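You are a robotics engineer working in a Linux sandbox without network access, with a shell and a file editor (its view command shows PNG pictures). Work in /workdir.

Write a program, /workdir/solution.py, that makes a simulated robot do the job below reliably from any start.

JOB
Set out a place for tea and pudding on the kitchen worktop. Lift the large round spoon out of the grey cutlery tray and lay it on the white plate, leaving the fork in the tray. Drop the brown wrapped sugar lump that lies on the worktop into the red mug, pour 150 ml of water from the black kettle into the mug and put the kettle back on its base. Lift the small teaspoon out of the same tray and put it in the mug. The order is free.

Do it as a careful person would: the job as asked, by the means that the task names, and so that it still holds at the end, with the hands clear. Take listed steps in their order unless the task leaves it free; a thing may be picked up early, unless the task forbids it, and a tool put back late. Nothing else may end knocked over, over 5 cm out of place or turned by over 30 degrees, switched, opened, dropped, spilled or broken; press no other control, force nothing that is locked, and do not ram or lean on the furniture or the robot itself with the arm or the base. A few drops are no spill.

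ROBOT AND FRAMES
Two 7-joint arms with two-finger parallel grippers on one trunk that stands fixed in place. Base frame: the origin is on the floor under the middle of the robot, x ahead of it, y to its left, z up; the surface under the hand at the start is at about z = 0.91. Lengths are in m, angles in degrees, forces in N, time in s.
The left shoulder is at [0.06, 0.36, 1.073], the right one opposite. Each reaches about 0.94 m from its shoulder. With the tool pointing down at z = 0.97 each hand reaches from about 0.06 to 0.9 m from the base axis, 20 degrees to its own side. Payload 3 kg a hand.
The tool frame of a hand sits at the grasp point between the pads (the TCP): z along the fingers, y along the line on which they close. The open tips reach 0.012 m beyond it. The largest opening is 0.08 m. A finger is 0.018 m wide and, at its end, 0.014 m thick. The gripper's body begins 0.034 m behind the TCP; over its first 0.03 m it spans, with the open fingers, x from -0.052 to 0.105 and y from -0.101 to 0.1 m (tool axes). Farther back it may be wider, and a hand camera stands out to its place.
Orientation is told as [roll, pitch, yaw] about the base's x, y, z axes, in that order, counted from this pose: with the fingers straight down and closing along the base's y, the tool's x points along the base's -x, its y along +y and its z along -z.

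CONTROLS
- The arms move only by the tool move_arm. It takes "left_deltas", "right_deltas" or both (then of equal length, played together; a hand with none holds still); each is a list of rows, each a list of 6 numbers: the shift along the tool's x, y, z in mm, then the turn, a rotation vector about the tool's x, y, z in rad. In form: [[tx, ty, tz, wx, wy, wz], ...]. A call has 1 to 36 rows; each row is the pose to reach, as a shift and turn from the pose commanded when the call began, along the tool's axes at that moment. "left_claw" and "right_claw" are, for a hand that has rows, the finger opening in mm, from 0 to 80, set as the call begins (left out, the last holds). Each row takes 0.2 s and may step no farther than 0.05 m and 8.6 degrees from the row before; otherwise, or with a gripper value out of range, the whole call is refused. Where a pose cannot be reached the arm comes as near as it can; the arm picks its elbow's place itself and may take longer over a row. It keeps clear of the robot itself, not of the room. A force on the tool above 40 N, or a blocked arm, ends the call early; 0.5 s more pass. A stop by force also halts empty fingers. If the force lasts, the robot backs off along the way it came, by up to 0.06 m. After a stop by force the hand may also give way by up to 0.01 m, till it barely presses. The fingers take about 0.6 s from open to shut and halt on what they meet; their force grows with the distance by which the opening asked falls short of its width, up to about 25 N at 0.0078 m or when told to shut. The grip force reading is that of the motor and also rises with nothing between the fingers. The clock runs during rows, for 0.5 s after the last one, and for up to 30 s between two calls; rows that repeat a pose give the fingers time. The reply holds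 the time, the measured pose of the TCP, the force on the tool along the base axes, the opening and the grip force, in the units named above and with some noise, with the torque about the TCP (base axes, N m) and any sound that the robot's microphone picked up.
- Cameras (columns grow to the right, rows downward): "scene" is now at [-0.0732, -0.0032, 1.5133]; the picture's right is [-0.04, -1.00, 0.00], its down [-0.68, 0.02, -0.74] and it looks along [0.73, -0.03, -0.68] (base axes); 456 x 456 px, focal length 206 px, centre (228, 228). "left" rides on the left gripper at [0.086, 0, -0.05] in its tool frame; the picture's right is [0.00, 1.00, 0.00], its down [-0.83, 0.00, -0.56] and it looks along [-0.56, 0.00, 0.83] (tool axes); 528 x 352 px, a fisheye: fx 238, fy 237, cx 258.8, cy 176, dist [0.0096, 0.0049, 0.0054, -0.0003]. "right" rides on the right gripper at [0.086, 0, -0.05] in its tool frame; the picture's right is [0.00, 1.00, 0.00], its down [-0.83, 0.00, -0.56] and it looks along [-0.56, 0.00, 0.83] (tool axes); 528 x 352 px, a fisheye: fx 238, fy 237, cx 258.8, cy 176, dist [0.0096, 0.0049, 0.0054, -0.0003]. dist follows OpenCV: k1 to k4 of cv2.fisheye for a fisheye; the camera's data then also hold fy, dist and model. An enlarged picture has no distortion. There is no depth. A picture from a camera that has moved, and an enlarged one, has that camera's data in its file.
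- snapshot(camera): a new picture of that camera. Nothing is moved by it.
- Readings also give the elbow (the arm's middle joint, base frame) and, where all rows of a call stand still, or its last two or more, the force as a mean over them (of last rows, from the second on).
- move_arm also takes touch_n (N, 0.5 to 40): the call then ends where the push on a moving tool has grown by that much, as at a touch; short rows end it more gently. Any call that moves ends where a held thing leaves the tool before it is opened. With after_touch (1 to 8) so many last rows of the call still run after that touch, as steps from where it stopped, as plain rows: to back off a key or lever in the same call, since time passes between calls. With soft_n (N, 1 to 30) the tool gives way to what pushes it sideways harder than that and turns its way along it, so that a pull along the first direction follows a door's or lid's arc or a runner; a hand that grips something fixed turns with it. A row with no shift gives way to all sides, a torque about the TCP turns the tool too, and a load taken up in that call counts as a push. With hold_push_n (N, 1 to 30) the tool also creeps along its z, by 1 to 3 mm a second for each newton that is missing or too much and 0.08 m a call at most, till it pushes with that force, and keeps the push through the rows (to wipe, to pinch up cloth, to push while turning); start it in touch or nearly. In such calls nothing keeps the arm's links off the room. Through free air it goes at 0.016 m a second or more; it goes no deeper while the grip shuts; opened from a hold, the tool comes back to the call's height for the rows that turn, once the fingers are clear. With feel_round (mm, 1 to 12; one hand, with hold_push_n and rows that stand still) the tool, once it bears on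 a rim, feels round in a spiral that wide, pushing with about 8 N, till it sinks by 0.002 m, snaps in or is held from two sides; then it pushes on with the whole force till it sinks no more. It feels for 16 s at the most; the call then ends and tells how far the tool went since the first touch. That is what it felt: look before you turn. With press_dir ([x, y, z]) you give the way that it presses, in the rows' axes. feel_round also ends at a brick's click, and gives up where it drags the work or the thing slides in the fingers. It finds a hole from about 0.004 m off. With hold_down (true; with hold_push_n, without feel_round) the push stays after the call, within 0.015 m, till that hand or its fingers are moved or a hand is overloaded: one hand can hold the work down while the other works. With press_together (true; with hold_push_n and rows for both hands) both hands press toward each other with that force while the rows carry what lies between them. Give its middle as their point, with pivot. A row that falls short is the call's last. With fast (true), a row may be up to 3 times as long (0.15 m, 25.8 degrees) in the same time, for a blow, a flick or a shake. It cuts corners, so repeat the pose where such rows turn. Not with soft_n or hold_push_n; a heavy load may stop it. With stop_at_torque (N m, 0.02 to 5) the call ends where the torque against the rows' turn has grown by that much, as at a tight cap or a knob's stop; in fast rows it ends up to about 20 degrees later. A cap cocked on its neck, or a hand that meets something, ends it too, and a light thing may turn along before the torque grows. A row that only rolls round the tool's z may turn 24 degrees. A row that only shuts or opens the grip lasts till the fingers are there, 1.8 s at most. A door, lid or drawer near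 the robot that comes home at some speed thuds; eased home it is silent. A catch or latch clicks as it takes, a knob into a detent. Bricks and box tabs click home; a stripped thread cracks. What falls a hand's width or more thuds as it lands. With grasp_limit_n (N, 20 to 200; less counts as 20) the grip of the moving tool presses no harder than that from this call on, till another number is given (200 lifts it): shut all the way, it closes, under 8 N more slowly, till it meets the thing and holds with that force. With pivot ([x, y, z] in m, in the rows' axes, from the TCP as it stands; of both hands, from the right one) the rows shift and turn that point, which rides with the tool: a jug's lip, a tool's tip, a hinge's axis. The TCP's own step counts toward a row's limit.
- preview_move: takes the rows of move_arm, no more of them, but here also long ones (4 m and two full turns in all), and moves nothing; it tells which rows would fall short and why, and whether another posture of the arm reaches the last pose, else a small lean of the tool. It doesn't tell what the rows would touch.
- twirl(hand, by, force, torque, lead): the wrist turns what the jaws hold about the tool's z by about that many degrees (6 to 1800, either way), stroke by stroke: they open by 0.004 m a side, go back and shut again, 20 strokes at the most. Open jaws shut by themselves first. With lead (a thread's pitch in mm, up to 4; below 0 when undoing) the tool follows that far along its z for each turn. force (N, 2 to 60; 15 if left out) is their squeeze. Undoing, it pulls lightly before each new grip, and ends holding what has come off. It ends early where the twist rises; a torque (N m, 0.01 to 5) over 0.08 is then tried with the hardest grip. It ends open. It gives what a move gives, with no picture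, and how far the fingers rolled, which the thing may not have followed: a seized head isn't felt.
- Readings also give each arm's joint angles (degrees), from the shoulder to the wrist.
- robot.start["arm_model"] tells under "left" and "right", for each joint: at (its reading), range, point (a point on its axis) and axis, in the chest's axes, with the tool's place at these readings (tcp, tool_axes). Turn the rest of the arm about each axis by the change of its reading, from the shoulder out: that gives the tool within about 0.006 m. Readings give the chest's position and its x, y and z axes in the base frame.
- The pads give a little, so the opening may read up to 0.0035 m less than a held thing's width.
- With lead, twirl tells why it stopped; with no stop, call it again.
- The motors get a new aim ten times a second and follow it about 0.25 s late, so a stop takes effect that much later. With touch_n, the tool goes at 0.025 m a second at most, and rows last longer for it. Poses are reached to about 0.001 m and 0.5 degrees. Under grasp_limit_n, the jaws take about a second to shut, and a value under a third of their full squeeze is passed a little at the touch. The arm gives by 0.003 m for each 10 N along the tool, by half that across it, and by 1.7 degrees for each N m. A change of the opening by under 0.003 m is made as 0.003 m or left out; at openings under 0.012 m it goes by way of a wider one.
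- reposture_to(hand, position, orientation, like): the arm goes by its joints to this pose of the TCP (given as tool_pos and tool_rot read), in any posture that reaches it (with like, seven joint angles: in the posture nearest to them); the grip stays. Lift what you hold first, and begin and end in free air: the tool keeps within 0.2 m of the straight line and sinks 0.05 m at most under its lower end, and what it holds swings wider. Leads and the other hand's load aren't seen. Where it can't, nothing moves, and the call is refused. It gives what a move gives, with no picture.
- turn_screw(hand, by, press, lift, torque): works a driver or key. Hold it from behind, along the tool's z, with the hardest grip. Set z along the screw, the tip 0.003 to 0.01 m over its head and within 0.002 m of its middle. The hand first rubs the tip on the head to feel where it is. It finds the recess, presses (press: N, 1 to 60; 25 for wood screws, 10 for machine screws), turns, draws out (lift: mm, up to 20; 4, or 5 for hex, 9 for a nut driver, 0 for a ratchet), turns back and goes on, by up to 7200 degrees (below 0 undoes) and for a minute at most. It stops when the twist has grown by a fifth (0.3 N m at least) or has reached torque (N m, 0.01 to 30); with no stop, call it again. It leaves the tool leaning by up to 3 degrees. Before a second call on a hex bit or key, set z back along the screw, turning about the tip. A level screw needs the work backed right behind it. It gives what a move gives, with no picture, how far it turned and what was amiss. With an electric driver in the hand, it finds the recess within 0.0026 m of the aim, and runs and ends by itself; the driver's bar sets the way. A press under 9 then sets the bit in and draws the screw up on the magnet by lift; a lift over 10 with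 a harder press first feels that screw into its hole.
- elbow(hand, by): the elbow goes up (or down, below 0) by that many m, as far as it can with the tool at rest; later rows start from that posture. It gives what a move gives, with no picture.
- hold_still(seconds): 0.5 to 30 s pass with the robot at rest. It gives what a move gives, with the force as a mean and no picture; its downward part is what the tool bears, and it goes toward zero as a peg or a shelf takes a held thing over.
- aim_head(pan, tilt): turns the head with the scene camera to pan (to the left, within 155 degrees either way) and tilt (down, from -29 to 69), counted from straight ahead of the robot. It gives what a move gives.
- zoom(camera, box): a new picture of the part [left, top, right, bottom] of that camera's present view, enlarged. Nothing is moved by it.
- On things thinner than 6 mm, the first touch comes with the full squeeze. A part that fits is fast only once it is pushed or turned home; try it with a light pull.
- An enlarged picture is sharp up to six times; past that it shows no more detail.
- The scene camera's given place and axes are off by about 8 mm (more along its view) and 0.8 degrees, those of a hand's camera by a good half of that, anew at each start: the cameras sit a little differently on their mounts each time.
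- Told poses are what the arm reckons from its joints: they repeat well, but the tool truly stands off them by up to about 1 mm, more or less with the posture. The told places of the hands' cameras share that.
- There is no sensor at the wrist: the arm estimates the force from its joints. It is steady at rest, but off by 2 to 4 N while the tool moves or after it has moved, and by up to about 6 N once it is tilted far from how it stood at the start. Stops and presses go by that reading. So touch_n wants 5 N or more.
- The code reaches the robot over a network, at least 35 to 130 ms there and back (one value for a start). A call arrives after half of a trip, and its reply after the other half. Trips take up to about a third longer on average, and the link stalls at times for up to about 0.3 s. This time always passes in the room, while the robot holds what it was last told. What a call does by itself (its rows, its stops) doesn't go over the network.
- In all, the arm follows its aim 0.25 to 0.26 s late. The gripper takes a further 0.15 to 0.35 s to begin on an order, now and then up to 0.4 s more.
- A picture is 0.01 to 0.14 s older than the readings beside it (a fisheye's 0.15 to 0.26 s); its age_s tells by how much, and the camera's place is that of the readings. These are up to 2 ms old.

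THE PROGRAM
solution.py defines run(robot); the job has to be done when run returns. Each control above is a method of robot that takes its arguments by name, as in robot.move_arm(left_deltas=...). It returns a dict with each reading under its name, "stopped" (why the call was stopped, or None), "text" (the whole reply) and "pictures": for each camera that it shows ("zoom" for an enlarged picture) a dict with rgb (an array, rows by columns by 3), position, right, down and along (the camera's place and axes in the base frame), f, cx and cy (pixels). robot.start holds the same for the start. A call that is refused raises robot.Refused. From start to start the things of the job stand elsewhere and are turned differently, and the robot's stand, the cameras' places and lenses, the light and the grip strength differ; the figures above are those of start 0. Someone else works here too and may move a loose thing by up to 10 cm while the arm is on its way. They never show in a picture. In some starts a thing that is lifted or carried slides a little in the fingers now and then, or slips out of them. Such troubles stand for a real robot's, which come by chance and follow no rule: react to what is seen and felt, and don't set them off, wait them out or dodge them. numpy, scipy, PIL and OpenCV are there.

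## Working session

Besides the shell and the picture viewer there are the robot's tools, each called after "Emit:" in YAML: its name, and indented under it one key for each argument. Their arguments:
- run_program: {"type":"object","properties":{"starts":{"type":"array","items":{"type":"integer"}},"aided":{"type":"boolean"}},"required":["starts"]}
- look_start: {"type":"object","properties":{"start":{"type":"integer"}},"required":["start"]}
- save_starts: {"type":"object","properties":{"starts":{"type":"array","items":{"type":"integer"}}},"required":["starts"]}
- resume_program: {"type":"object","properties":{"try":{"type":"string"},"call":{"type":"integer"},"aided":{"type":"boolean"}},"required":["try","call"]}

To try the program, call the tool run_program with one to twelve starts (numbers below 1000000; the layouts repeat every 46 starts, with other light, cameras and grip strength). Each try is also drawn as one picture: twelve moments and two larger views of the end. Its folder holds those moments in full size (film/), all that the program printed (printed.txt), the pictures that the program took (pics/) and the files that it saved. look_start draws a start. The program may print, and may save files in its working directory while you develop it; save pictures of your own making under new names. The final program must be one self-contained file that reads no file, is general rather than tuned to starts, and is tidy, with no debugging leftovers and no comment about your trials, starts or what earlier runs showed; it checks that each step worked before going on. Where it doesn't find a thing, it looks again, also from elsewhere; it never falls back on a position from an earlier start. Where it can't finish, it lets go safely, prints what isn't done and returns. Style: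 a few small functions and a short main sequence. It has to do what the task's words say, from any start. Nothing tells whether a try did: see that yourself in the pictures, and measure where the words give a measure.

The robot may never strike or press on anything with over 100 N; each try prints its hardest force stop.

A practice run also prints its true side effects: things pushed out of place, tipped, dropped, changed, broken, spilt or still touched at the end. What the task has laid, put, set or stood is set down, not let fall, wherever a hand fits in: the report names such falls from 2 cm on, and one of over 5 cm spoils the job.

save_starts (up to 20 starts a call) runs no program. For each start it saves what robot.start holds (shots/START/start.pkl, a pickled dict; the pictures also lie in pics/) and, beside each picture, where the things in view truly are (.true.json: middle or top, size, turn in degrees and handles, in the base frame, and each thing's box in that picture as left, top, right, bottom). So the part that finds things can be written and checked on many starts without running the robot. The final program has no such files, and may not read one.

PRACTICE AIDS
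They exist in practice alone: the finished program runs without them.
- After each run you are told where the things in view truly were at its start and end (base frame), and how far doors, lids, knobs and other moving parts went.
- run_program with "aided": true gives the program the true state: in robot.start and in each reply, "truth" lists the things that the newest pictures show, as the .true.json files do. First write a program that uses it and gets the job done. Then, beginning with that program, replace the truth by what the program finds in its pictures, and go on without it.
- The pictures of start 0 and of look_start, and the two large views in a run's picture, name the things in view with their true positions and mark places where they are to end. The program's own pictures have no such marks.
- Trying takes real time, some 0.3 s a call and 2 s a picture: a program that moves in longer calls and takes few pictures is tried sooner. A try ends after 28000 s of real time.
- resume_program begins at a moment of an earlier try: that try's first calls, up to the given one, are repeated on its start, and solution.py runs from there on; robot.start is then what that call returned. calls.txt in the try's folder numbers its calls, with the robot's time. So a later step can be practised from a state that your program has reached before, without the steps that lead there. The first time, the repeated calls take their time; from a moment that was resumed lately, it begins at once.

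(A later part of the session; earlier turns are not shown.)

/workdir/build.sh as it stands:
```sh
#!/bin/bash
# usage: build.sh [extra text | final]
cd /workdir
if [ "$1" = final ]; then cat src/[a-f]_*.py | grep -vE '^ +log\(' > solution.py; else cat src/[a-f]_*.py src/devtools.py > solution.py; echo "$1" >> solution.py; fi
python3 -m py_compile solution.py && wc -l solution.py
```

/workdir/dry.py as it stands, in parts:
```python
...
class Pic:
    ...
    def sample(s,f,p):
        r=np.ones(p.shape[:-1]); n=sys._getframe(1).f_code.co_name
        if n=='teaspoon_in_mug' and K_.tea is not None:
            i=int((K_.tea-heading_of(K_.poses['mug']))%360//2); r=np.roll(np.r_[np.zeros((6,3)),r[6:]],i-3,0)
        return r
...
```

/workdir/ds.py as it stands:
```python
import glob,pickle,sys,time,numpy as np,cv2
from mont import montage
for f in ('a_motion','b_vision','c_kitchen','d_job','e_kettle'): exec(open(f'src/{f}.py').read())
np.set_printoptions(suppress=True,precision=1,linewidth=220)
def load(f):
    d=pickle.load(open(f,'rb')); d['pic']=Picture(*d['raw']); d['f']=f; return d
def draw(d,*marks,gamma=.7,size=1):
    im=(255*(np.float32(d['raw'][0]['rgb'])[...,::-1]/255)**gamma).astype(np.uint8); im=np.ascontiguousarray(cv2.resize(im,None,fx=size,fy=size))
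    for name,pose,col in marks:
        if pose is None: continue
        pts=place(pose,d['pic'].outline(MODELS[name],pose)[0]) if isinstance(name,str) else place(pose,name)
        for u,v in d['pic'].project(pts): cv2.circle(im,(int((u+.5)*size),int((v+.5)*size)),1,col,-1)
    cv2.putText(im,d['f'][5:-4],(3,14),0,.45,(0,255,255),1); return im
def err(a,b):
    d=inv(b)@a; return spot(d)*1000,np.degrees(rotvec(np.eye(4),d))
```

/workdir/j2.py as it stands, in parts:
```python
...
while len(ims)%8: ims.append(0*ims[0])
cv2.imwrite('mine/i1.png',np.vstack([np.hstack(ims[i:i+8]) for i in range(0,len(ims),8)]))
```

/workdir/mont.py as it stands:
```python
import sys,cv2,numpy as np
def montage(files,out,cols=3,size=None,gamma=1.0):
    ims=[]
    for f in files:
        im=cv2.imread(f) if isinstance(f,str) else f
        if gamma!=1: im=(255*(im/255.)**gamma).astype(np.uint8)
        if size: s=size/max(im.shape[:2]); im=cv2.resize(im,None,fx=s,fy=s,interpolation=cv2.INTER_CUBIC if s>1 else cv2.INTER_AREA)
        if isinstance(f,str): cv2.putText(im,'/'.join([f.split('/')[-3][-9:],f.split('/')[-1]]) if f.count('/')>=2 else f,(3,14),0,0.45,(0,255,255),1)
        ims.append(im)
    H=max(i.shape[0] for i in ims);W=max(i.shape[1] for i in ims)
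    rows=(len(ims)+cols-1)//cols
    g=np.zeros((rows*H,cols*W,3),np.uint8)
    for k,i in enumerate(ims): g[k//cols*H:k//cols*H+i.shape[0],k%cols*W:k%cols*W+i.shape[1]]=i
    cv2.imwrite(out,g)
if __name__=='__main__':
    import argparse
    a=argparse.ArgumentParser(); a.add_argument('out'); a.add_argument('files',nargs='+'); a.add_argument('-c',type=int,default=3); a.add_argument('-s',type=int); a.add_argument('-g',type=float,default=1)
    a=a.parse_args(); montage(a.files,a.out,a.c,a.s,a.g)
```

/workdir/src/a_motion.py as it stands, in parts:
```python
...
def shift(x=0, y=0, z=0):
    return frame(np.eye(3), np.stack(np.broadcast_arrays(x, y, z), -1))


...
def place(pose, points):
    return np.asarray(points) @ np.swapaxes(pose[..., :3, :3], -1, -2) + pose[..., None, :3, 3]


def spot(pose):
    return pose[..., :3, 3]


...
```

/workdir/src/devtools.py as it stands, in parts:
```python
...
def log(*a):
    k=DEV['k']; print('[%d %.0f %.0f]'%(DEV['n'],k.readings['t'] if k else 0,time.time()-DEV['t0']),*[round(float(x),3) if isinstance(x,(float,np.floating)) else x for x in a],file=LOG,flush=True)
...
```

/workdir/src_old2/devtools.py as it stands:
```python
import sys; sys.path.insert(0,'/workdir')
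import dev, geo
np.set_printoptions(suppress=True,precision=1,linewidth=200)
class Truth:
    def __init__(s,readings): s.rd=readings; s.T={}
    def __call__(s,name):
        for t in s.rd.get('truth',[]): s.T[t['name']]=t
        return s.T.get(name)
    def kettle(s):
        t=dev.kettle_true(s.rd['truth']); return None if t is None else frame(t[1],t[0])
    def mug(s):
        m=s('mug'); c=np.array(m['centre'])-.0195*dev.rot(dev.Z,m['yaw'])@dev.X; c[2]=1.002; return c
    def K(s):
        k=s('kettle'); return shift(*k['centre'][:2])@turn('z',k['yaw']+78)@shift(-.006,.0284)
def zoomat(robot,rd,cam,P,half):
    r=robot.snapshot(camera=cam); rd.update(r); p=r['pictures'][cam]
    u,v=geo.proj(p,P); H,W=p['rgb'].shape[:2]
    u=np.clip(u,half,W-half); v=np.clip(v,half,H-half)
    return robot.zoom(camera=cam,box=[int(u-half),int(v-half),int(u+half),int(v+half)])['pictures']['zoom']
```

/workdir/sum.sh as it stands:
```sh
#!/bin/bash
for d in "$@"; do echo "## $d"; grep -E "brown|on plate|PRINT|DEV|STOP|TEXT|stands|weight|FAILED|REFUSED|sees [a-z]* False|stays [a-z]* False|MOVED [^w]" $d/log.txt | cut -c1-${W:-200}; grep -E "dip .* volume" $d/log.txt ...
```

Emit:
run_program:
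  starts: [11,14,15,16,18,19,20,23]
  aided: true

```text
start 11: the program ran to its end; ended at 638 s after 347 calls; force stops 0; side effects: none; picture: runs/049_start11/film.png
truly, at the start (base frame, m): spoon middle [0.6, 0.225, 0.917], turned 0.0 degrees; side plate middle [0.587, 0.025, 0.921], turned -13.0 degrees; wrapped sugar lump middle [0.659, -0.228, 0.916], turned 178.0 degrees; mug middle [0.542, -0.3, 0.956], turned 27.0 degrees; kettle middle [0.866, -0.064, 1.03], turned -78.0 degrees; teaspoon middle [0.6, 0.315, 0.917], turned 0.0 degrees; spoon tray middle [0.6, 0.28, 0.925], turned 90.0 degrees; kettle lid middle [0.861, -0.039, 1.136], turned to -0.0 degrees (shut 0.0, open 82.0); kettle switch middle [0.78, -0.107, 0.948], turned to 0.0 degrees (shut 0.0, open 14.0); fork middle [0.6, 0.365, 0.917], turned 0.0 degrees
truly, at the end (base frame, m): spoon middle [0.587, 0.029, 0.935], turned -97.0 degrees; side plate middle [0.587, 0.025, 0.921], turned -13.0 degrees; mug middle [0.539, -0.297, 0.956], turned 25.0 degrees; kettle middle [0.83, -0.022, 1.03], turned 157.0 degrees; teaspoon middle [0.513, -0.315, 0.972], turned 64.0 degrees
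truly, parts that move: kettle lid turns from 0 (shut) to 82 (open) degrees: -0 at the start, -0 to -0 on the way, -0 at the end; kettle switch turns from 0 (shut) to 14 (open) degrees: 0 at the start, 0 to 0 on the way, 0 at the end; drinks cupboard door turns from 0 (shut) to 105 (open) degrees: 0 at the start, 0 to 0 on the way, 0 at the end; cutlery drawer slides from 0 (shut) to 420 (open) mm: 0 at the start, 0 to 0 on the way, 0 at the end; portion drawer slides from 0 (shut) to 420 (open) mm: 0 at the start, 0 to 0 on the way, 0 at the end; dishwasher start key slides from 0 (shut) to 3 (open) mm: -0 at the start, -0 to -0 on the way, -0 at the end; dishwasher rinse key slides from 0 (shut) to 3 (open) mm: -0 at the start, -0 to -0 on the way, -0 at the end; dishwasher quick key slides from 0 (shut) to 3 (open) mm: -0 at the start, -0 to -0 on the way, -0 at the end

start 14: the program ran to its end; ended at 647 s after 349 calls; force stops 0; side effects: none; picture: runs/049_start14/film.png
truly, at the start (base frame, m): spoon middle [0.5, 0.125, 0.917], turned 0.0 degrees; side plate middle [0.46, -0.06, 0.921], turned 0.0 degrees; wrapped sugar lump middle [0.531, -0.247, 0.916], turned -62.0 degrees; mug middle [0.385, -0.247, 0.956], turned -12.0 degrees; kettle middle [0.766, -0.164, 1.03], turned -78.0 degrees; teaspoon middle [0.5, 0.215, 0.917], turned 0.0 degrees; spoon tray middle [0.5, 0.18, 0.925], turned 90.0 degrees; fork middle [0.5, 0.265, 0.917], turned 0.0 degrees; kettle lid middle [0.761, -0.139, 1.136], turned to -0.0 degrees (shut 0.0, open 82.0); kettle cord middle [0.847, 0.234, 0.945]
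truly, at the end (base frame, m): spoon middle [0.457, -0.047, 0.934], turned -105.0 degrees; side plate middle [0.46, -0.06, 0.921], turned 0.0 degrees; mug middle [0.416, -0.292, 0.956], turned -18.0 degrees; kettle middle [0.731, -0.121, 1.03], turned 149.0 degrees; kettle base top [0.76, -0.135, 0.927], turned 0.0 degrees; teaspoon middle [0.383, -0.29, 0.974], turned 21.0 degrees; tap lever middle [0.723, 0.526, 1.064], turned to -0.0 degrees (shut 0.0, open 28.0); kettle lid middle [0.752, -0.134, 1.136], turned to -0.0 degrees (shut 0.0, open 82.0); dish cloth middle [0.708, 0.605, 0.997], its own corners [[0.733, 0.57, 0.944], [0.698, 0.656, 0.957], [0.679, 0.651, 0.958], [0.711, 0.564, 0.945]], 20% lying open
truly, parts that move: kettle lid turns from 0 (shut) to 82 (open) degrees: -0 at the start, -0 to -0 on the way, -0 at the end; tap lever turns from 0 (shut) to 28 (open) degrees: -0 at the start, -0 to -0 on the way, -0 at the end; kettle switch turns from 0 (shut) to 14 (open) degrees: 0 at the start, 0 to 0 on the way, 0 at the end; cutlery drawer slides from 0 (shut) to 420 (open) mm: 0 at the start, 0 to 0 on the way, 0 at the end; portion drawer slides from 0 (shut) to 420 (open) mm: 0 at the start, 0 to 0 on the way, 0 at the end; dishwasher door turns from 0 (shut) to 89 (open) degrees: 0 at the start, 0 to 0 on the way, 0 at the end
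the mug has been moved

start 15: the program ran to its end; ended at 590 s after 320 calls; force stops 0; side effects: none; picture: runs/049_start15/film.png
truly, at the start (base frame, m): spoon middle [0.55, 0.175, 0.917], turned 0.0 degrees; side plate middle [0.475, -0.003, 0.921], turned 175.0 degrees; wrapped sugar lump middle [0.582, -0.34, 0.916], turned -112.0 degrees; mug middle [0.614, -0.184, 0.956], turned -146.0 degrees; kettle middle [0.816, -0.114, 1.03], turned -78.0 degrees; teaspoon middle [0.55, 0.265, 0.917], turned 0.0 degrees; spoon tray middle [0.55, 0.23, 0.925], turned 90.0 degrees; kettle lid middle [0.811, -0.089, 1.136], turned to -0.0 degrees (shut 0.0, open 82.0)
truly, at the end (base frame, m): spoon middle [0.472, -0.015, 0.934], turned 64.0 degrees; side plate middle [0.475, -0.003, 0.921], turned 175.0 degrees; mug middle [0.609, -0.183, 0.956], turned -148.0 degrees; kettle middle [0.783, -0.067, 1.03], turned 144.0 degrees; kettle base top [0.81, -0.085, 0.927], turned 0.0 degrees; teaspoon middle [0.605, -0.181, 0.977], turned 29.0 degrees
truly, parts that move: kettle lid turns from 0 (shut) to 82 (open) degrees: -0 at the start, -0 to -0 on the way, -0 at the end; kettle switch turns from 0 (shut) to 14 (open) degrees: 0 at the start, 0 to 0 on the way, 0 at the end; cutlery drawer slides from 0 (shut) to 420 (open) mm: 0 at the start, 0 to 0 on the way, 0 at the end; portion drawer slides from 0 (shut) to 420 (open) mm: 0 at the start, 0 to 0 on the way, 0 at the end; dishwasher start key slides from 0 (shut) to 3 (open) mm: -0 at the start, -0 to -0 on the way, -0 at the end; dishwasher rinse key slides from 0 (shut) to 3 (open) mm: -0 at the start, -0 to -0 on the way, -0 at the end; dishwasher quick key slides from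 0 (shut) to 3 (open) mm: -0 at the start, -0 to -0 on the way, -0 at the end; tap lever turns from 0 (shut) to 28 (open) degrees: -0 at the start, -0 to -0 on the way, -0 at the end

start 16: the program ran to its end; ended at 779 s after 395 calls; force stops 0; side effects: none; picture: runs/049_start16/film.png
truly, at the start (base frame, m): spoon middle [0.6, 0.325, 0.917], turned 0.0 degrees; side plate middle [0.602, 0.149, 0.921], turned 89.0 degrees; wrapped sugar lump middle [0.599, -0.289, 0.916], turned 167.0 degrees; mug middle [0.674, -0.116, 0.956], turned 70.0 degrees; kettle middle [0.866, 0.036, 1.03], turned -78.0 degrees; teaspoon middle [0.6, 0.415, 0.917], turned 0.0 degrees
truly, at the end (base frame, m): spoon middle [0.596, 0.137, 0.934], turned 83.0 degrees; side plate middle [0.602, 0.149, 0.921], turned 89.0 degrees; mug middle [0.679, -0.119, 0.956], turned 62.0 degrees; kettle middle [0.838, 0.077, 1.03], turned 153.0 degrees; kettle base top [0.86, 0.065, 0.927], turned 0.0 degrees; teaspoon middle [0.679, -0.138, 0.97], turned 169.0 degrees
truly, parts that move: drinks cupboard door turns from 0 (shut) to 105 (open) degrees: 0 at the start, 0 to 0 on the way, 0 at the end; plate cupboard door turns from 0 (shut) to 95 (open) degrees: 0 at the start, 0 to 0 on the way, 0 at the end; kettle lid turns from 0 (shut) to 82 (open) degrees: -0 at the start, -0 to -0 on the way, -0 at the end; kettle switch turns from 0 (shut) to 14 (open) degrees: 0 at the start, 0 to 0 on the way, 0 at the end; cutlery drawer slides from 0 (shut) to 420 (open) mm: 0 at the start, 0 to 0 on the way, 0 at the end; portion drawer slides from 0 (shut) to 420 (open) mm: 0 at the start, 0 to 0 on the way, 0 at the end; dishwasher rinse key slides from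 0 (shut) to 3 (open) mm: -0 at the start, -0 to -0 on the way, -0 at the end; dishwasher start key slides from 0 (shut) to 3 (open) mm: -0 at the start, -0 to -0 on the way, -0 at the end
the sugar has been moved

start 18: the program ran to its end; ended at 644 s after 335 calls; force stops 0; side effects: none; picture: runs/049_start18/film.png
truly, at the start (base frame, m): spoon middle [0.6, 0.225, 0.917], turned 0.0 degrees; side plate middle [0.632, 0.041, 0.921], turned 77.0 degrees; wrapped sugar lump middle [0.671, -0.308, 0.916], turned -35.0 degrees; mug middle [0.542, -0.175, 0.956], turned -7.0 degrees; kettle middle [0.866, -0.064, 1.03], turned -78.0 degrees; teaspoon middle [0.6, 0.315, 0.917], turned 0.0 degrees; spoon tray middle [0.6, 0.28, 0.925], turned 90.0 degrees; fork middle [0.6, 0.365, 0.917], turned 0.0 degrees; kettle lid middle [0.861, -0.039, 1.136], turned to -0.0 degrees (shut 0.0, open 82.0); kettle switch middle [0.78, -0.107, 0.948], turned to 0.0 degrees (shut 0.0, open 14.0)
truly, at the end (base frame, m): spoon middle [0.625, 0.06, 0.934], turned 93.0 degrees; side plate middle [0.626, 0.071, 0.921], turned 76.0 degrees; mug middle [0.54, -0.174, 0.956], turned -9.0 degrees; kettle middle [0.837, -0.011, 1.03], turned 130.0 degrees; teaspoon middle [0.517, -0.184, 0.973], turned 55.0 degrees
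truly, parts that move: kettle lid turns from 0 (shut) to 82 (open) degrees: -0 at the start, -0 to -0 on the way, -0 at the end; kettle switch turns from 0 (shut) to 14 (open) degrees: 0 at the start, 0 to 0 on the way, 0 at the end; drinks cupboard door turns from 0 (shut) to 105 (open) degrees: 0 at the start, 0 to 0 on the way, 0 at the end; cutlery drawer slides from 0 (shut) to 420 (open) mm: 0 at the start, 0 to 0 on the way, 0 at the end; portion drawer slides from 0 (shut) to 420 (open) mm: 0 at the start, 0 to 0 on the way, 0 at the end; tap lever turns from 0 (shut) to 28 (open) degrees: -0 at the start, -0 to -0 on the way, -0 at the end; dishwasher rinse key slides from 0 (shut) to 3 (open) mm: -0 at the start, -0 to -0 on the way, -0 at the end; dishwasher quick key slides from 0 (shut) to 3 (open) mm: -0 at the start, -0 to -0 on the way, -0 at the end

start 19: the program ran to its end; ended at 736 s after 397 calls; force stops 0; side effects: none; picture: runs/049_start19/film.png
truly, at the start (base frame, m): spoon middle [0.6, 0.225, 0.917], turned 0.0 degrees; side plate middle [0.601, 0.041, 0.921], turned -17.0 degrees; wrapped sugar lump middle [0.744, -0.323, 0.916], turned -81.0 degrees; mug middle [0.672, -0.225, 0.956], turned -171.0 degrees; kettle middle [0.866, -0.064, 1.03], turned -78.0 degrees; teaspoon middle [0.6, 0.315, 0.917], turned 0.0 degrees; kettle lid middle [0.861, -0.039, 1.136], turned to -0.0 degrees (shut 0.0, open 82.0); kettle switch middle [0.78, -0.107, 0.948], turned to 0.0 degrees (shut 0.0, open 14.0); spoon tray middle [0.6, 0.28, 0.925], turned 90.0 degrees
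truly, at the end (base frame, m): spoon middle [0.603, 0.049, 0.934], turned -102.0 degrees; side plate middle [0.601, 0.041, 0.921], turned -17.0 degrees; mug middle [0.671, -0.226, 0.956], turned -168.0 degrees; kettle middle [0.832, -0.017, 1.03], turned 150.0 degrees; teaspoon middle [0.686, -0.231, 0.971], turned 68.0 degrees; dishwasher power key middle [0.448, 0.493, 0.835], slid to -0.0 (shut 0.0, open 0.003)
truly, parts that move: kettle lid turns from 0 (shut) to 82 (open) degrees: -0 at the start, -0 to -0 on the way, -0 at the end; kettle switch turns from 0 (shut) to 14 (open) degrees: 0 at the start, 0 to 0 on the way, 0 at the end; dishwasher power key slides from 0 (shut) to 3 (open) mm: -0 at the start, -0 to -0 on the way, -0 at the end; drinks cupboard door turns from 0 (shut) to 105 (open) degrees: 0 at the start, 0 to 0 on the way, -0 at the end; plate cupboard door turns from 0 (shut) to 95 (open) degrees: 0 at the start, 0 to 0 on the way, 0 at the end; cutlery drawer slides from 0 (shut) to 420 (open) mm: 0 at the start, 0 to 0 on the way, 0 at the end; portion drawer slides from 0 (shut) to 420 (open) mm: 0 at the start, 0 to 0 on the way, 0 at the end; dishwasher start key slides from 0 (shut) to 3 (open) mm: -0 at the start, -0 to -0 on the way, -0 at the end
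stopped in row 7 (left hand): the held thing left the tool; the commanded pose is now the measured one

start 20: the program ran to its end; ended at 648 s after 352 calls; force stops 0; side effects: none; picture: runs/049_start20/film.png
truly, at the start (base frame, m): spoon middle [0.6, 0.275, 0.917], turned 0.0 degrees; side plate middle [0.588, 0.087, 0.921], turned -21.0 degrees; wrapped sugar lump middle [0.446, -0.318, 0.916], turned -162.0 degrees; mug middle [0.618, -0.265, 0.956], turned -179.0 degrees; kettle middle [0.866, -0.014, 1.03], turned -78.0 degrees; teaspoon middle [0.6, 0.365, 0.917], turned 0.0 degrees; kettle lid middle [0.861, 0.011, 1.136], turned to -0.0 degrees (shut 0.0, open 82.0); spoon tray middle [0.6, 0.33, 0.925], turned 90.0 degrees; fork middle [0.6, 0.415, 0.917], turned 0.0 degrees; kettle switch middle [0.78, -0.057, 0.948], turned to 0.0 degrees (shut 0.0, open 14.0)
truly, at the end (base frame, m): spoon middle [0.588, 0.098, 0.934], turned -97.0 degrees; side plate middle [0.588, 0.087, 0.921], turned -21.0 degrees; mug middle [0.619, -0.26, 0.956], turned 175.0 degrees; kettle middle [0.83, 0.03, 1.03], turned 155.0 degrees; kettle base top [0.86, 0.015, 0.927], turned 0.0 degrees; teaspoon middle [0.634, -0.271, 0.971], turned 85.0 degrees
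truly, parts that move: kettle lid turns from 0 (shut) to 82 (open) degrees: -0 at the start, -0 to -0 on the way, -0 at the end; kettle switch turns from 0 (shut) to 14 (open) degrees: 0 at the start, 0 to 0 on the way, 0 at the end; drinks cupboard door turns from 0 (shut) to 105 (open) degrees: 0 at the start, 0 to 0 on the way, 0 at the end; cutlery drawer slides from 0 (shut) to 420 (open) mm: 0 at the start, 0 to 0 on the way, 0 at the end; portion drawer slides from 0 (shut) to 420 (open) mm: 0 at the start, 0 to 0 on the way, 0 at the end; dishwasher start key slides from 0 (shut) to 3 (open) mm: -0 at the start, -0 to -0 on the way, -0 at the end; dishwasher rinse key slides from 0 (shut) to 3 (open) mm: -0 at the start, -0 to -0 on the way, -0 at the end; dishwasher quick key slides from 0 (shut) to 3 (open) mm: -0 at the start, -0 to -0 on the way, -0 at the end

start 23: the program ran to its end; ended at 667 s after 359 calls; force stops 0; side effects: none; picture: runs/049_start23/film.png
truly, at the start (base frame, m): spoon middle [0.65, 0.275, 0.917], turned 0.0 degrees; side plate middle [0.685, 0.023, 0.921], turned 98.0 degrees; wrapped sugar lump middle [0.516, -0.09, 0.916], turned -93.0 degrees; mug middle [0.621, -0.282, 0.956], turned -98.0 degrees; kettle middle [0.916, -0.014, 1.03], turned -78.0 degrees; teaspoon middle [0.65, 0.365, 0.917], turned 0.0 degrees; kettle lid middle [0.911, 0.011, 1.136], turned to -0.0 degrees (shut 0.0, open 82.0); spoon tray middle [0.65, 0.33, 0.925], turned 90.0 degrees; kettle switch middle [0.83, -0.057, 0.948], turned to 0.0 degrees (shut 0.0, open 14.0)
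truly, at the end (base frame, m): spoon middle [0.684, 0.027, 0.935], turned -134.0 degrees; side plate middle [0.685, 0.023, 0.921], turned 97.0 degrees; mug middle [0.615, -0.275, 0.956], turned -103.0 degrees; kettle middle [0.878, 0.018, 1.03], turned 180.0 degrees; teaspoon middle [0.614, -0.268, 0.972], turned 72.0 degrees
truly, parts that move: kettle lid turns from 0 (shut) to 82 (open) degrees: -0 at the start, -0 to -0 on the way, -0 at the end; kettle switch turns from 0 (shut) to 14 (open) degrees: 0 at the start, 0 to 0 on the way, 0 at the end; cutlery drawer slides from 0 (shut) to 420 (open) mm: 0 at the start, 0 to 0 on the way, 0 at the end; portion drawer slides from 0 (shut) to 420 (open) mm: 0 at the start, 0 to 0 on the way, 0 at the end; dishwasher start key slides from 0 (shut) to 3 (open) mm: -0 at the start, -0 to -0 on the way, -0 at the end; drinks cupboard door turns from 0 (shut) to 105 (open) degrees: 0 at the start, 0 to 0 on the way, 0 at the end; dishwasher rinse key slides from 0 (shut) to 3 (open) mm: -0 at the start, -0 to -0 on the way, -0 at the end; dishwasher quick key slides from 0 (shut) to 3 (open) mm: -0 at the start, -0 to -0 on the way, -0 at the end
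```

```bash
cd /workdir && export OMP_NUM_THREADS=1 OPENBLAS_NUM_THREADS=1; W=150 ./sum.sh runs/049*; cat i6.py; python3 i6.py 049 2>&1 | tail -n 20
```

```text
## runs/049_start11
[105 202 244] weight -1.0 -13.8
[197 359 989] stands [-3.4 -2.1  1.3] [ 0.1 -1.2 -0. ]
[241 437 1084] brown 0.17
[270 497 1164] MOVED teaspoon [0.525, -0.159, 0.982] [0.52, -0.174, 0.974] 67.0 70.0 tool at 0.059
[345 634 1328] on plate 0.816 0.005
74.5/3.5:0 78.0/3.5:0 81.5/3.5:0 85.0/3.5:0 88.5/3.5:26 90.0/4.3:55 91.3/4.9:92 92.1/4.7:126 91.3/3.0:141 90.9/2.2:154 
## runs/049_start14
[24 29 37] MOVED mug [0.385, -0.247, 0.956] [0.418, -0.295, 0.956] -12.0 -16.0 tool at 0.117
[26 33 40] stays mug False 0.06 0.29
[26 33 40] PRINT the mug has been moved
[119 241 334] weight 1.0 -12.2
[211 400 1094] stands [-1.6 -1.4  1.3] [ 0.  -0.7  0.3]
[251 468 1175] brown 0.378
[282 527 1260] MOVED teaspoon [0.393, -0.218, 0.982] [0.384, -0.222, 0.974] 24.0 24.0 tool at 0.059
[347 642 1382] on plate 0.762 0.015
74.5/3.5:0 78.0/3.5:0 81.5/3.5:0 85.0/3.5:0 88.5/3.5:9 91.1/5.8:56 91.2/4.7:85 92.6/5.4:120 92.0/3.9:137 91.7/3.1:149 
## runs/049_start15
[91 189 288] weight 0.6 -12.1
[183 346 1025] stands [-0.2 -1.   1.4] [ 0.  -0.4  0.4]
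[223 413 1102] brown 0.28
[253 473 1178] MOVED teaspoon [0.482, -0.175, 0.982] [0.473, -0.18, 0.977] 33.0 31.0 tool at 0.054
[319 586 1314] on plate 0.782 0.015
74.5/3.5:0 78.0/3.5:0 81.5/3.5:0 85.0/3.5:0 88.5/3.5:19 90.5/5.0:49 91.7/5.4:88 92.3/5.0:120 92.0/3.9:133 92.2/3.6:150 
## runs/049_start16
[59 97 96] REFUSED reposture_to it found no way there; nothing moved {'hand': 'right', 'position': [0.49430356712754014, -0.1779529949395311, 1.492809
[116 241 321] weight 2.3 -10.9
[200 382 1055] stands [-0.5 -1.8 -0.8] [-0.2 -0.7  0.4]
[239 471 1164] stays sugar False 0.46 0.64
[239 471 1164] PRINT the sugar has been moved
[244 478 1172] brown 0.02
[271 535 1251] DEVIATES move_arm left from [ 47.7  51.   -4.5  63.5  33.6  52.2 -70.4] want [ 48.3  56.2  -4.1  59.   33.6  50.8 -69.6] got [ 48.1  56
[281 557 1272] brown 0.233
[309 622 1350] MOVED teaspoon [0.523, -0.044, 0.982] [0.532, -0.042, 0.974] 170.0 177.0 tool at 0.048
[350 694 1412] MOVED teaspoon [0.684, -0.138, 0.973] [0.679, -0.138, 0.97] 172.0 169.0 tool at 0.047
[393 775 1489] on plate 0.792 0.016
74.5/3.5:0 78.0/3.5:0 81.5/3.5:0 85.0/3.5:6 87.8/6.2:45 88.4/5.8:83 89.2/5.5:115 89.2/4.7:139 88.3/3.1:147 
## runs/049_start18
[37 56 62] MOVED side plate [0.632, 0.041, 0.921] [0.626, 0.071, 0.921] 77.0 76.0 tool at 0.194
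[98 215 302] weight -1.3 -14.9
[182 360 1051] stands [-2.1 -2.1 -0.3] [-0.2 -0.8  0.3]
[228 442 1141] brown 0.23
[261 509 1223] MOVED teaspoon [0.546, -0.112, 0.984] [0.538, -0.122, 0.973] 55.0 54.0 tool at 0.056
[333 639 1363] on plate 0.856 0.012
74.5/3.5:0 78.0/3.5:0 81.5/3.5:0 85.0/3.5:2 88.5/3.5:41 89.1/3.1:75 90.1/3.2:107 90.6/2.8:132 90.1/1.7:149 
## runs/049_start19
[117 233 272] weight -1.4 -14.0
[209 385 1019] stands [ 0.2 -0.4  1.7] [ 0.1 -0.3 -0.1]
[256 467 1106] brown 0.323
[287 530 1183] MOVED teaspoon [0.535, -0.113, 0.991] [0.532, -0.12, 0.971] 67.0 65.0 tool at 0.066
[356 657 1318] STOP move_arm stopped in row 7 (left hand): the held thing left the tool; the commanded pose is now the measured one
[356 657 1319] DEVIATES move_arm left from [ 68.8  26.7 -57.3 120.7  30.8  48.   -7.3] want [ 87.8  39.2 -67.7 107.5  45.3  62.5  84.8] got [ 74.7  24
[356 660 1319] PRINT stopped in row 7 (left hand): the held thing left the tool; the commanded pose is now the measured one
[361 667 1324] on plate 0.244 0.055
[394 730 1379] on plate 0.834 0.01
74.5/3.5:0 78.0/3.5:0 81.5/3.5:0 85.0/3.5:0 88.5/3.5:23 90.2/4.6:60 91.0/4.4:92 92.1/4.7:130 90.9/2.5:143 90.4/1.7:154 
## runs/049_start20
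[80 152 199] REFUSED reposture_to it found no way there; nothing moved {'hand': 'right', 'position': [0.2517992981919916, -0.3312541094547745, 1.57223
[109 209 266] weight 0.7 -10.5
[201 364 999] stands [ 0.2 -1.   0.6] [ 0.1 -0.1 -0. ]
[249 452 1095] brown 0.225
[278 512 1169] MOVED teaspoon [0.535, -0.071, 0.984] [0.533, -0.083, 0.973] 72.0 82.0 tool at 0.058
[350 643 1320] on plate 0.892 0.013
74.5/3.5:0 78.0/3.5:0 81.5/3.5:0 85.0/3.5:0 88.5/3.5:2 92.0/3.5:47 92.3/2.6:77 93.5/3.0:107 94.1/2.8:130 93.8/2.0:154 
## runs/049_start23
[109 213 262] weight 1.4 -9.4
[201 369 968] stands [-2.3 -0.9  1.3] [ 0.1 -0.8  0. ]
[255 470 1077] brown 0.187
[286 535 1158] MOVED teaspoon [0.59, -0.124, 0.983] [0.585, -0.137, 0.974] 76.0 73.0 tool at 0.058
[357 662 1309] on plate 0.792 0.004
74.5/3.5:0 78.0/3.5:0 81.5/3.5:0 85.0/3.5:0 88.5/3.5:2 92.0/3.5:45 92.4/2.8:79 93.4/2.9:111 93.6/2.3:135 92.9/0.9:147 
from ds import *
import re
for run in sorted(glob.glob('runs/03[6-9]_*')+glob.glob('runs/04*_*')):
    fs=sorted(glob.glob(run+'/d*_gauge.pkl'))[1::2]
    if len(fs)<6: continue
    out=[]
    for f in fs[-6:]:
        d=pickle.load(open(f,'rb')); K,M=d['true']['kettle'],d['true']['mug']
        ahead=K[:3,2]*(1,1,0); ahead/=np.linalg.norm(ahead); lip=place(K,[LIP])[0]-spot(M)-(0,0,RIM)
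        out.append((lip@ahead*1000,lip[2]*1000,np.degrees(np.arccos(K[2,2]))))
    L=open(run+'/log.txt').read(); dips=[float(x) for x in re.findall(r'dip (\S+) volume',L)]; ih=[l for l in L.split('\n') if 'in hand' in l][-1]
    print(run[5:],'ahead',np.array(out)[:,0].round().astype(int),'up',np.array(out)[:,1].round().astype(int),'tilt %.0f'%out[-1][2],'maxdip %.1f'%max(dips),ih[ih.index('in hand')+8:ih.index('true')])
042_start27 ahead [ -8 -11  -9 -10 -11 -11] up [33 28 30 30 30 27] tilt 85 maxdip 5.4 0.48 tcp [ 92.3   3.2 158.8] dir [  8.8 -12.6  -0. ] err [0.3 0.1 0.1] rot [0.8 0.3 1. ] 
042_start30 ahead [-10 -10 -10  -9 -10 -11] up [33 33 30 29 29 29] tilt 82 maxdip 5.5 0.42 tcp [ 93.6  -4.  156.2] dir [ -6.1 -11.9  -0.5] err [2.5 2.8 0.2] rot [ 0.2 -0.9  0.1] 
042_start36 ahead [ -9  -9  -8 -11 -11 -12] up [33 29 29 29 29 27] tilt 87 maxdip 3.5 0.46 tcp [ 92.8  -1.5 151.5] dir [-11.  -10.9  -0.5] err [ 3.2 -2.4 -1.6] rot [-0.3 -0.4 -0.3] 
042_start40 ahead [-9 -8 -8 -8 -9 -8] up [31 30 33 33 29 31] tilt 84 maxdip 5.4 0.46 tcp [ 95.5   2.3 159.2] dir [  5.8 -11.4   0.1] err [ 3.1  2.6 -3.4] rot [ 0.4 -1.7 -1. ] 
043_start0 ahead [-4 -9 -9 -9 -9 -8] up [32 27 27 28 28 29] tilt 85 maxdip 4.1 0.43 tcp [ 95.8  -0.5 154.4] dir [  0.8 -12.1   0.6] err [ 0.6 -2.4  2.1] rot [-0.6 -1.2  0.3] 
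043_start10 ahead [-4  0 -4 -2 -3 -5] up [37 40 35 36 33 32] tilt 83 maxdip 6.4 0.45 tcp [ 94.8  -1.9 160.3] dir [ -4.8 -11.3  -2.3] err [ 0.3  5.9 -3.4] rot [ 2.  -0.4  0.4] 
043_start11 ahead [-2 -1 -1 -2 -2 -1] up [40 38 37 35 36 36] tilt 81 maxdip 6.0 0.44 tcp [ 97.4  -1.9 155.9] dir [-3.6 -8.7 -0.5] err [ 8.7  3.9 -4.7] rot [ 0.7 -4.4 -0.5] 
043_start14 ahead [-7 -8 -7 -5 -7 -7] up [35 30 30 30 28 29] tilt 85 maxdip 3.5 0.48 tcp [ 93.6  -2.9 158.7] dir [ -7.4 -12.    0.4] err [ 1.7 -1.  -1.9] rot [-0.8 -0.5 -0.4] 
043_start22 ahead [-2 -3 -3 -2 -3 -4] up [32 32 30 31 31 29] tilt 85 maxdip 5.2 0.43 tcp [ 94.5  -2.8 152.4] dir [-4.2 -9.9 -0.5] err [ 4.8  4.2 -4.3] rot [ 0.5 -1.9 -0.8] 
043_start25 ahead [-6 -7 -8 -8 -7 -6] up [35 33 31 32 30 32] tilt 82 maxdip 5.1 0.41 tcp [ 93.7  -0.7 154.6] dir [  0.4 -11.3   0.1] err [3.6 1.3 1.4] rot [ 0.1 -1.2 -0. ] 
043_start7 ahead [-4 -6 -5 -3 -4 -4] up [33 32 29 30 30 29] tilt 83 maxdip 5.0 0.48 tcp [ 97.8  -3.4 153.4] dir [-16.9 -10.7  -1.3] err [-2.8  1.1 -2.3] rot [ 0.1 -0.2 -1.3] 
043_start8 ahead [-5 -3 -5 -3 -4 -6] up [37 36 35 37 34 30] tilt 81 maxdip 5.7 0.42 tcp [ 93.9  -0.6 159.2] dir [  6.5 -12.3   0.4] err [ 1.   3.6 -0.8] rot [ 0.2 -0.4 -0.1] 
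049_start11 ahead [-15 -15 -15 -15 -14 -15] up [31 30 31 27 28 27] tilt 82 maxdip 4.9 0.44 tcp [ 94.1  -0.5 159.9] dir [ -2.4 -12.3  -0.4] err [ 2.3  1.4 -3.7] rot [ 0.3 -1.  -0.6] 
049_start14 ahead [-13 -15 -15 -15 -15 -14] up [30 30 30 27 28 26] tilt 82 maxdip 5.8 0.48 tcp [ 94.1  -4.1 153.3] dir [-7.  -9.8 -0.8] err [ 5.1  2.3 -2.3] rot [ 0.4 -1.9  0.4] 
049_start15 ahead [-15 -17 -17 -16 -15 -16] up [29 27 29 28 26 27] tilt 83 maxdip 5.4 0.45 tcp [ 92.8  -1.6 157.4] dir [  1.2 -11.1   0.4] err [ 3.7  0.4 -1.4] rot [-0.2 -1.2  0.1] 
049_start16 ahead [-17 -18 -19 -19 -19 -19] up [30 30 30 26 29 27] tilt 81 maxdip 6.2 0.45 tcp [ 93.1   1.4 151.9] dir [  1.4 -11.7   0.2] err [-0.4 -2.2  3.2] rot [-0.2  0.1  0.1] 
049_start18 ahead [-12 -12 -11 -10 -13 -12] up [31 32 29 29 27 28] tilt 83 maxdip 3.5 0.44 tcp [ 95.   -5.3 152.1] dir [-12.5 -11.5  -1.5] err [-0.9  2.7 -0.6] rot [ 0.3  0.4 -0.1] 
049_start19 ahead [-16 -17 -17 -18 -16 -17] up [31 30 30 26 26 27] tilt 83 maxdip 4.7 0.45 tcp [ 94.5   1.7 157.5] dir [ -4.2 -10.4  -0.4] err [ 3.6 -0.6 -1.9] rot [ 0.3 -1.6 -0.8] 
049_start20 ahead [-15 -15 -16 -14 -15 -17] up [34 28 29 28 28 27] tilt 86 maxdip 3.5 0.41 tcp [ 95.1   0.1 158.5] dir [  1.6 -11.3   0.7] err [ 2.8  0.2 -3.1] rot [-0.6 -1.7 -0.4] 
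049_start23 ahead [-15 -12 -16 -16 -17 -16] up [29 27 22 22 21 26] tilt 86 maxdip 3.5 0.45 tcp [ 92.5  -4.7 158.3] dir [ -5.7 -13.1   0.8] err [ 1.3 -1.   0. ] rot [-1.4  0.1  0.2] 
```

```bash
cd /workdir && export OMP_NUM_THREADS=1 OPENBLAS_NUM_THREADS=1; cat > j5.py <<'EOF'
from ds import *
import re
ims=[]
for run in sorted(glob.glob(f'runs/{sys.argv[1]}_*')):
    n=[int(re.match(r'\[(\d+)',l)[1]) for l in open(run+'/log.txt') if '] brown' in l][-1]
    d=load(glob.glob(run+'/d%03d_*.pkl'%n)[0]); x,y=np.mgrid[-.13:.13:.00065,-.13:.13:.00065]
    im=d['pic'].sample(d['pic'].rgb,place(shift(*spot(d['true']['mug'])),np.stack([-x,-y,0*x],-1)))
    im=np.ascontiguousarray(np.uint8(255*(np.nan_to_num(im)[:400,:400,::-1]/255)**.6)); cv2.putText(im,run[5:],(3,14),0,.5,(0,255,255),1); ims.append(im)
while len(ims)%4: ims.append(0*ims[0])
cv2.imwrite('mine/i1.png',np.vstack([np.hstack(ims[i:i+4]) for i in range(0,len(ims),4)]))
EOF
python3 j5.py 049; sed -n '/^\[34[0-9]/,$p' runs/049_start19/log.txt | cut -c1-200; sed -n '/^\[23[0-9]/,/^\[28[0-9]/p' runs/049_start16/log.txt | cut -c1-250
```

```text
[343 630 1289] sees spoon True [0.94, 0.92, 0.82, 0.81, 0.64] err [-1.2 -0.5  1.7] rot [ 0.   0.  -0.1]
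[343 630 1289] sees tray True [0.65] err [-0.6 -1.4  0. ] rot [  0.    0.  179.5]
[343 630 1297] choose handle the spoon left [1.35, 1.32] [0.02, -0.0, 0.47, -0.12, 81.81, 0.0, 0.01] 8s
[349 643 1306] stays spoon True 0.83 0.83
[352 648 1310] stays spoon True 0.81 0.81
[354 655 1315] touch True short by [ 0.1 -0.2  5.6] z 0.927
[355 657 1316] grip left 0.0088
[355 657 1317] choose carry the spoon on left [1.56] [83.02, -0.0, -0.04] 1s
[356 657 1318] STOP move_arm stopped in row 7 (left hand): the held thing left the tool; the commanded pose is now the measured one
[356 657 1319] DEVIATES move_arm left from [ 68.8  26.7 -57.3 120.7  30.8  48.   -7.3] want [ 87.8  39.2 -67.7 107.5  45.3  62.5  84.8] got [ 74.7  24.5 -64.8 119.   28.8  53.5  10. ] gap 0.061
[356 660 1319] PRINT stopped in row 7 (left hand): the held thing left the tool; the commanded pose is now the measured one
[361 667 1324] sees plate True [0.91] err [1.5 0.3 0. ] rot [  0.    0.  -64.8]
[361 667 1324] on plate 0.244 0.055
[367 675 1331] survey [0.24, 0.21, 0.24, 0.24, 0.88, 0.65, 0.44, 0.83] plate [1.5 0.3 0. ] tray [-0.6 -1.4  0. ] sugar NONE mug [-1.4 -1.3  0. ] kettle [ 0.6 -1.1  0. ]
[371 682 1338] sees spoon True [0.91, 0.91, 0.86, 0.8, 0.58] err [-2.8  0.3  0.7] rot [0.  0.  0.2]
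[371 682 1338] sees tray True [0.56] err [-1.4 -1.   0. ] rot [  -0.    -0.  -179.5]
[371 682 1342] choose handle the spoon left [1.33, 1.29] [0.01, -0.0, 0.7, -0.95, -89.49, 0.0, 0.07] 4s
[377 696 1352] stays spoon True 0.85 0.85
[380 700 1357] stays spoon True 0.81 0.81
[382 708 1361] touch True short by [ 0.1 -0.4  7.1] z 0.927
[383 710 1362] grip left 0.0088
[383 710 1363] choose carry the spoon on left [1.56] [-101.7, -0.01, 0.02] 1s
[386 719 1370] stays plate True 0.56 0.56
[389 724 1373] touch True short by [ 0.1  0.2 10.2] z 0.944
[394 730 1378] sees plate True [0.88] err [-0.2  2.2  0. ] rot [  0.    0.  -52.8]
[394 730 1379] on plate 0.834 0.01
[394 730 1379] === DONE lay_spoon real 108s
[236 468 1161] stays sugar True 0.74 0.77
[239 471 1164] stays sugar False 0.46 0.64
[239 471 1164] PRINT the sugar has been moved
[244 478 1172] sees mug True [0.71] err [-0.7 -2.4  0. ] rot [0. 0. 0.]
[244 478 1172] brown 0.02
[249 484 1180] survey [0.86, 0.63, 0.56, 0.84] plate [-2.2  5.5  0. ] tray [ 9.6 -5.6  0. ] sugar [-2.6  0.7  0. ] mug [-0.7 -2.4  0. ] kettle [-3.2  2.   0. ]
[256 495 1190] sees sugar True [0.8] err [-2.5  1.3  0. ] rot [  0.    0.  179.6]
[256 495 1215] choose handle the sugar left [0.95, -0.05, 0.87, -0.04, -0.03, -0.04] [-84.38, 28.71, -0.02, -28.69, 5.74, -0.02, 0.04, 0.05] 25s
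[267 532 1243] stays sugar True 0.73 0.75
[270 535 1247] stays sugar True 0.52 0.6
[271 535 1251] DEVIATES move_arm left from [ 47.7  51.   -4.5  63.5  33.6  52.2 -70.4] want [ 48.3  56.2  -4.1  59.   33.6  50.8 -69.6] got [ 48.1  56.5  -3.7  58.3  33.1  51.3 -69.3] gap 0.003
[271 541 1251] touch False short by [0.5 0.  0.4] z 0.926
[272 542 1253] grip left 0.0331
[272 542 1253] choose carry the sugar on left [1.37] [-128.68, -0.04, -0.01, 0.02, 0.01] 1s
[273 542 1258] MOVED wrapped sugar lump [0.601, -0.29, 0.916] [0.512, -0.05, 1.063] 167.0 137.0 tool at 0.018
[275 548 1262] stays mug True 0.67 0.67
[276 548 1264] MOVED wrapped sugar lump [0.512, -0.05, 1.063] [0.512, -0.049, 1.004] 137.0 137.0 tool at 0.018
[277 550 1266] MOVED wrapped sugar lump [0.512, -0.049, 1.004] [0.511, -0.053, 0.952] 137.0 158.0 tool at 0.07
[281 557 1272] sees mug True [0.71] err [-1.  -2.6  0. ] rot [ 0.   0.  -0.6]
```

View /workdir/mine/i1.png

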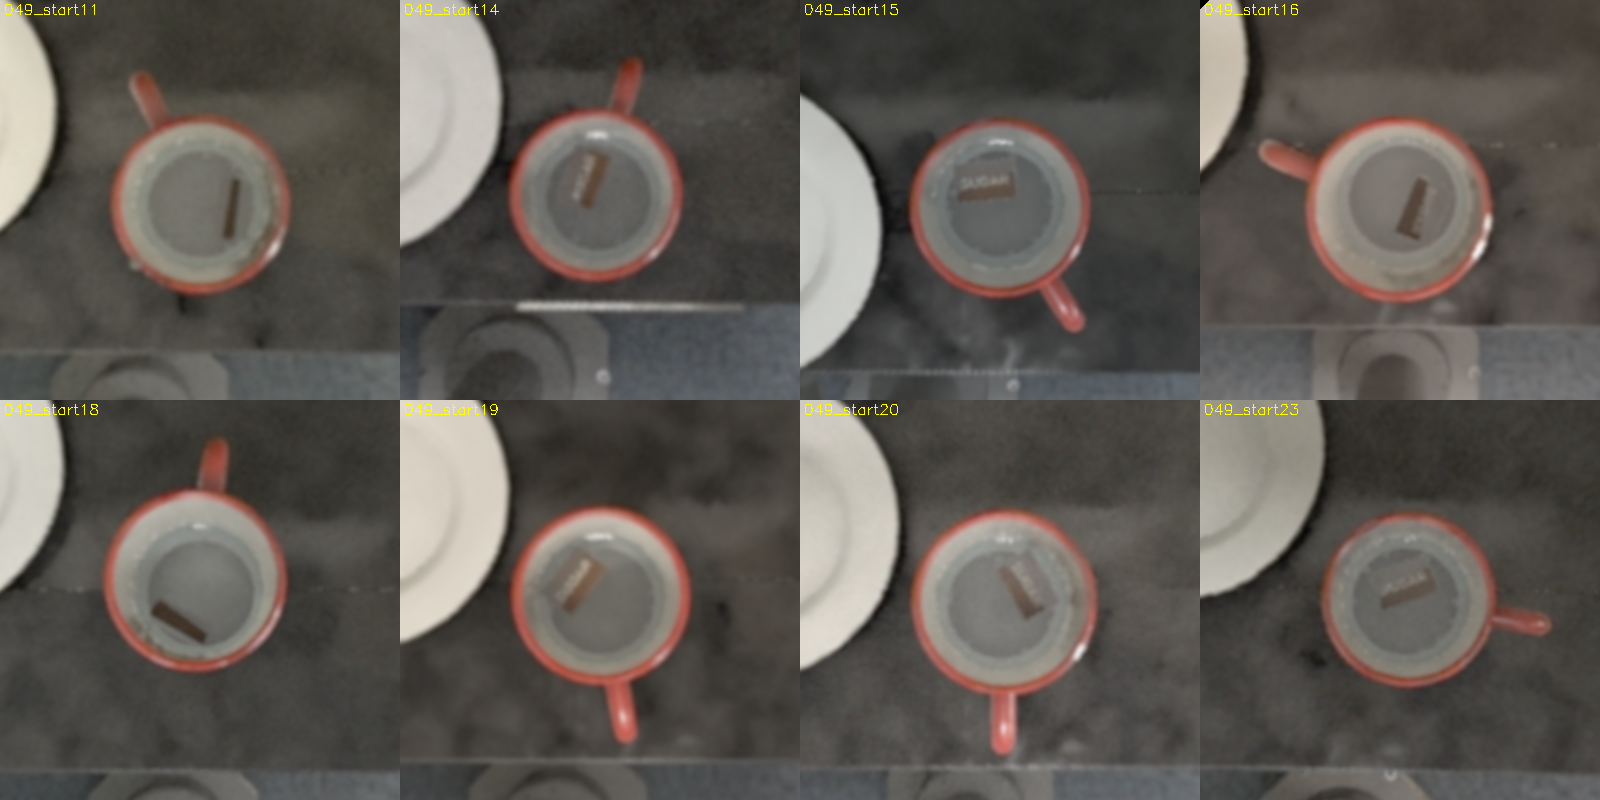

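```bash
cd /workdir && ./build.sh final && grep -nE '(^|[^.a-z_])log\(|open\(|DEV|truth' solution.py; python3 -m pyflakes solution.py 2>&1 | head; cp solution.py mine/final_v1.py
```

```text
1297 solution.py
python3.13: No module named pyflakes
```

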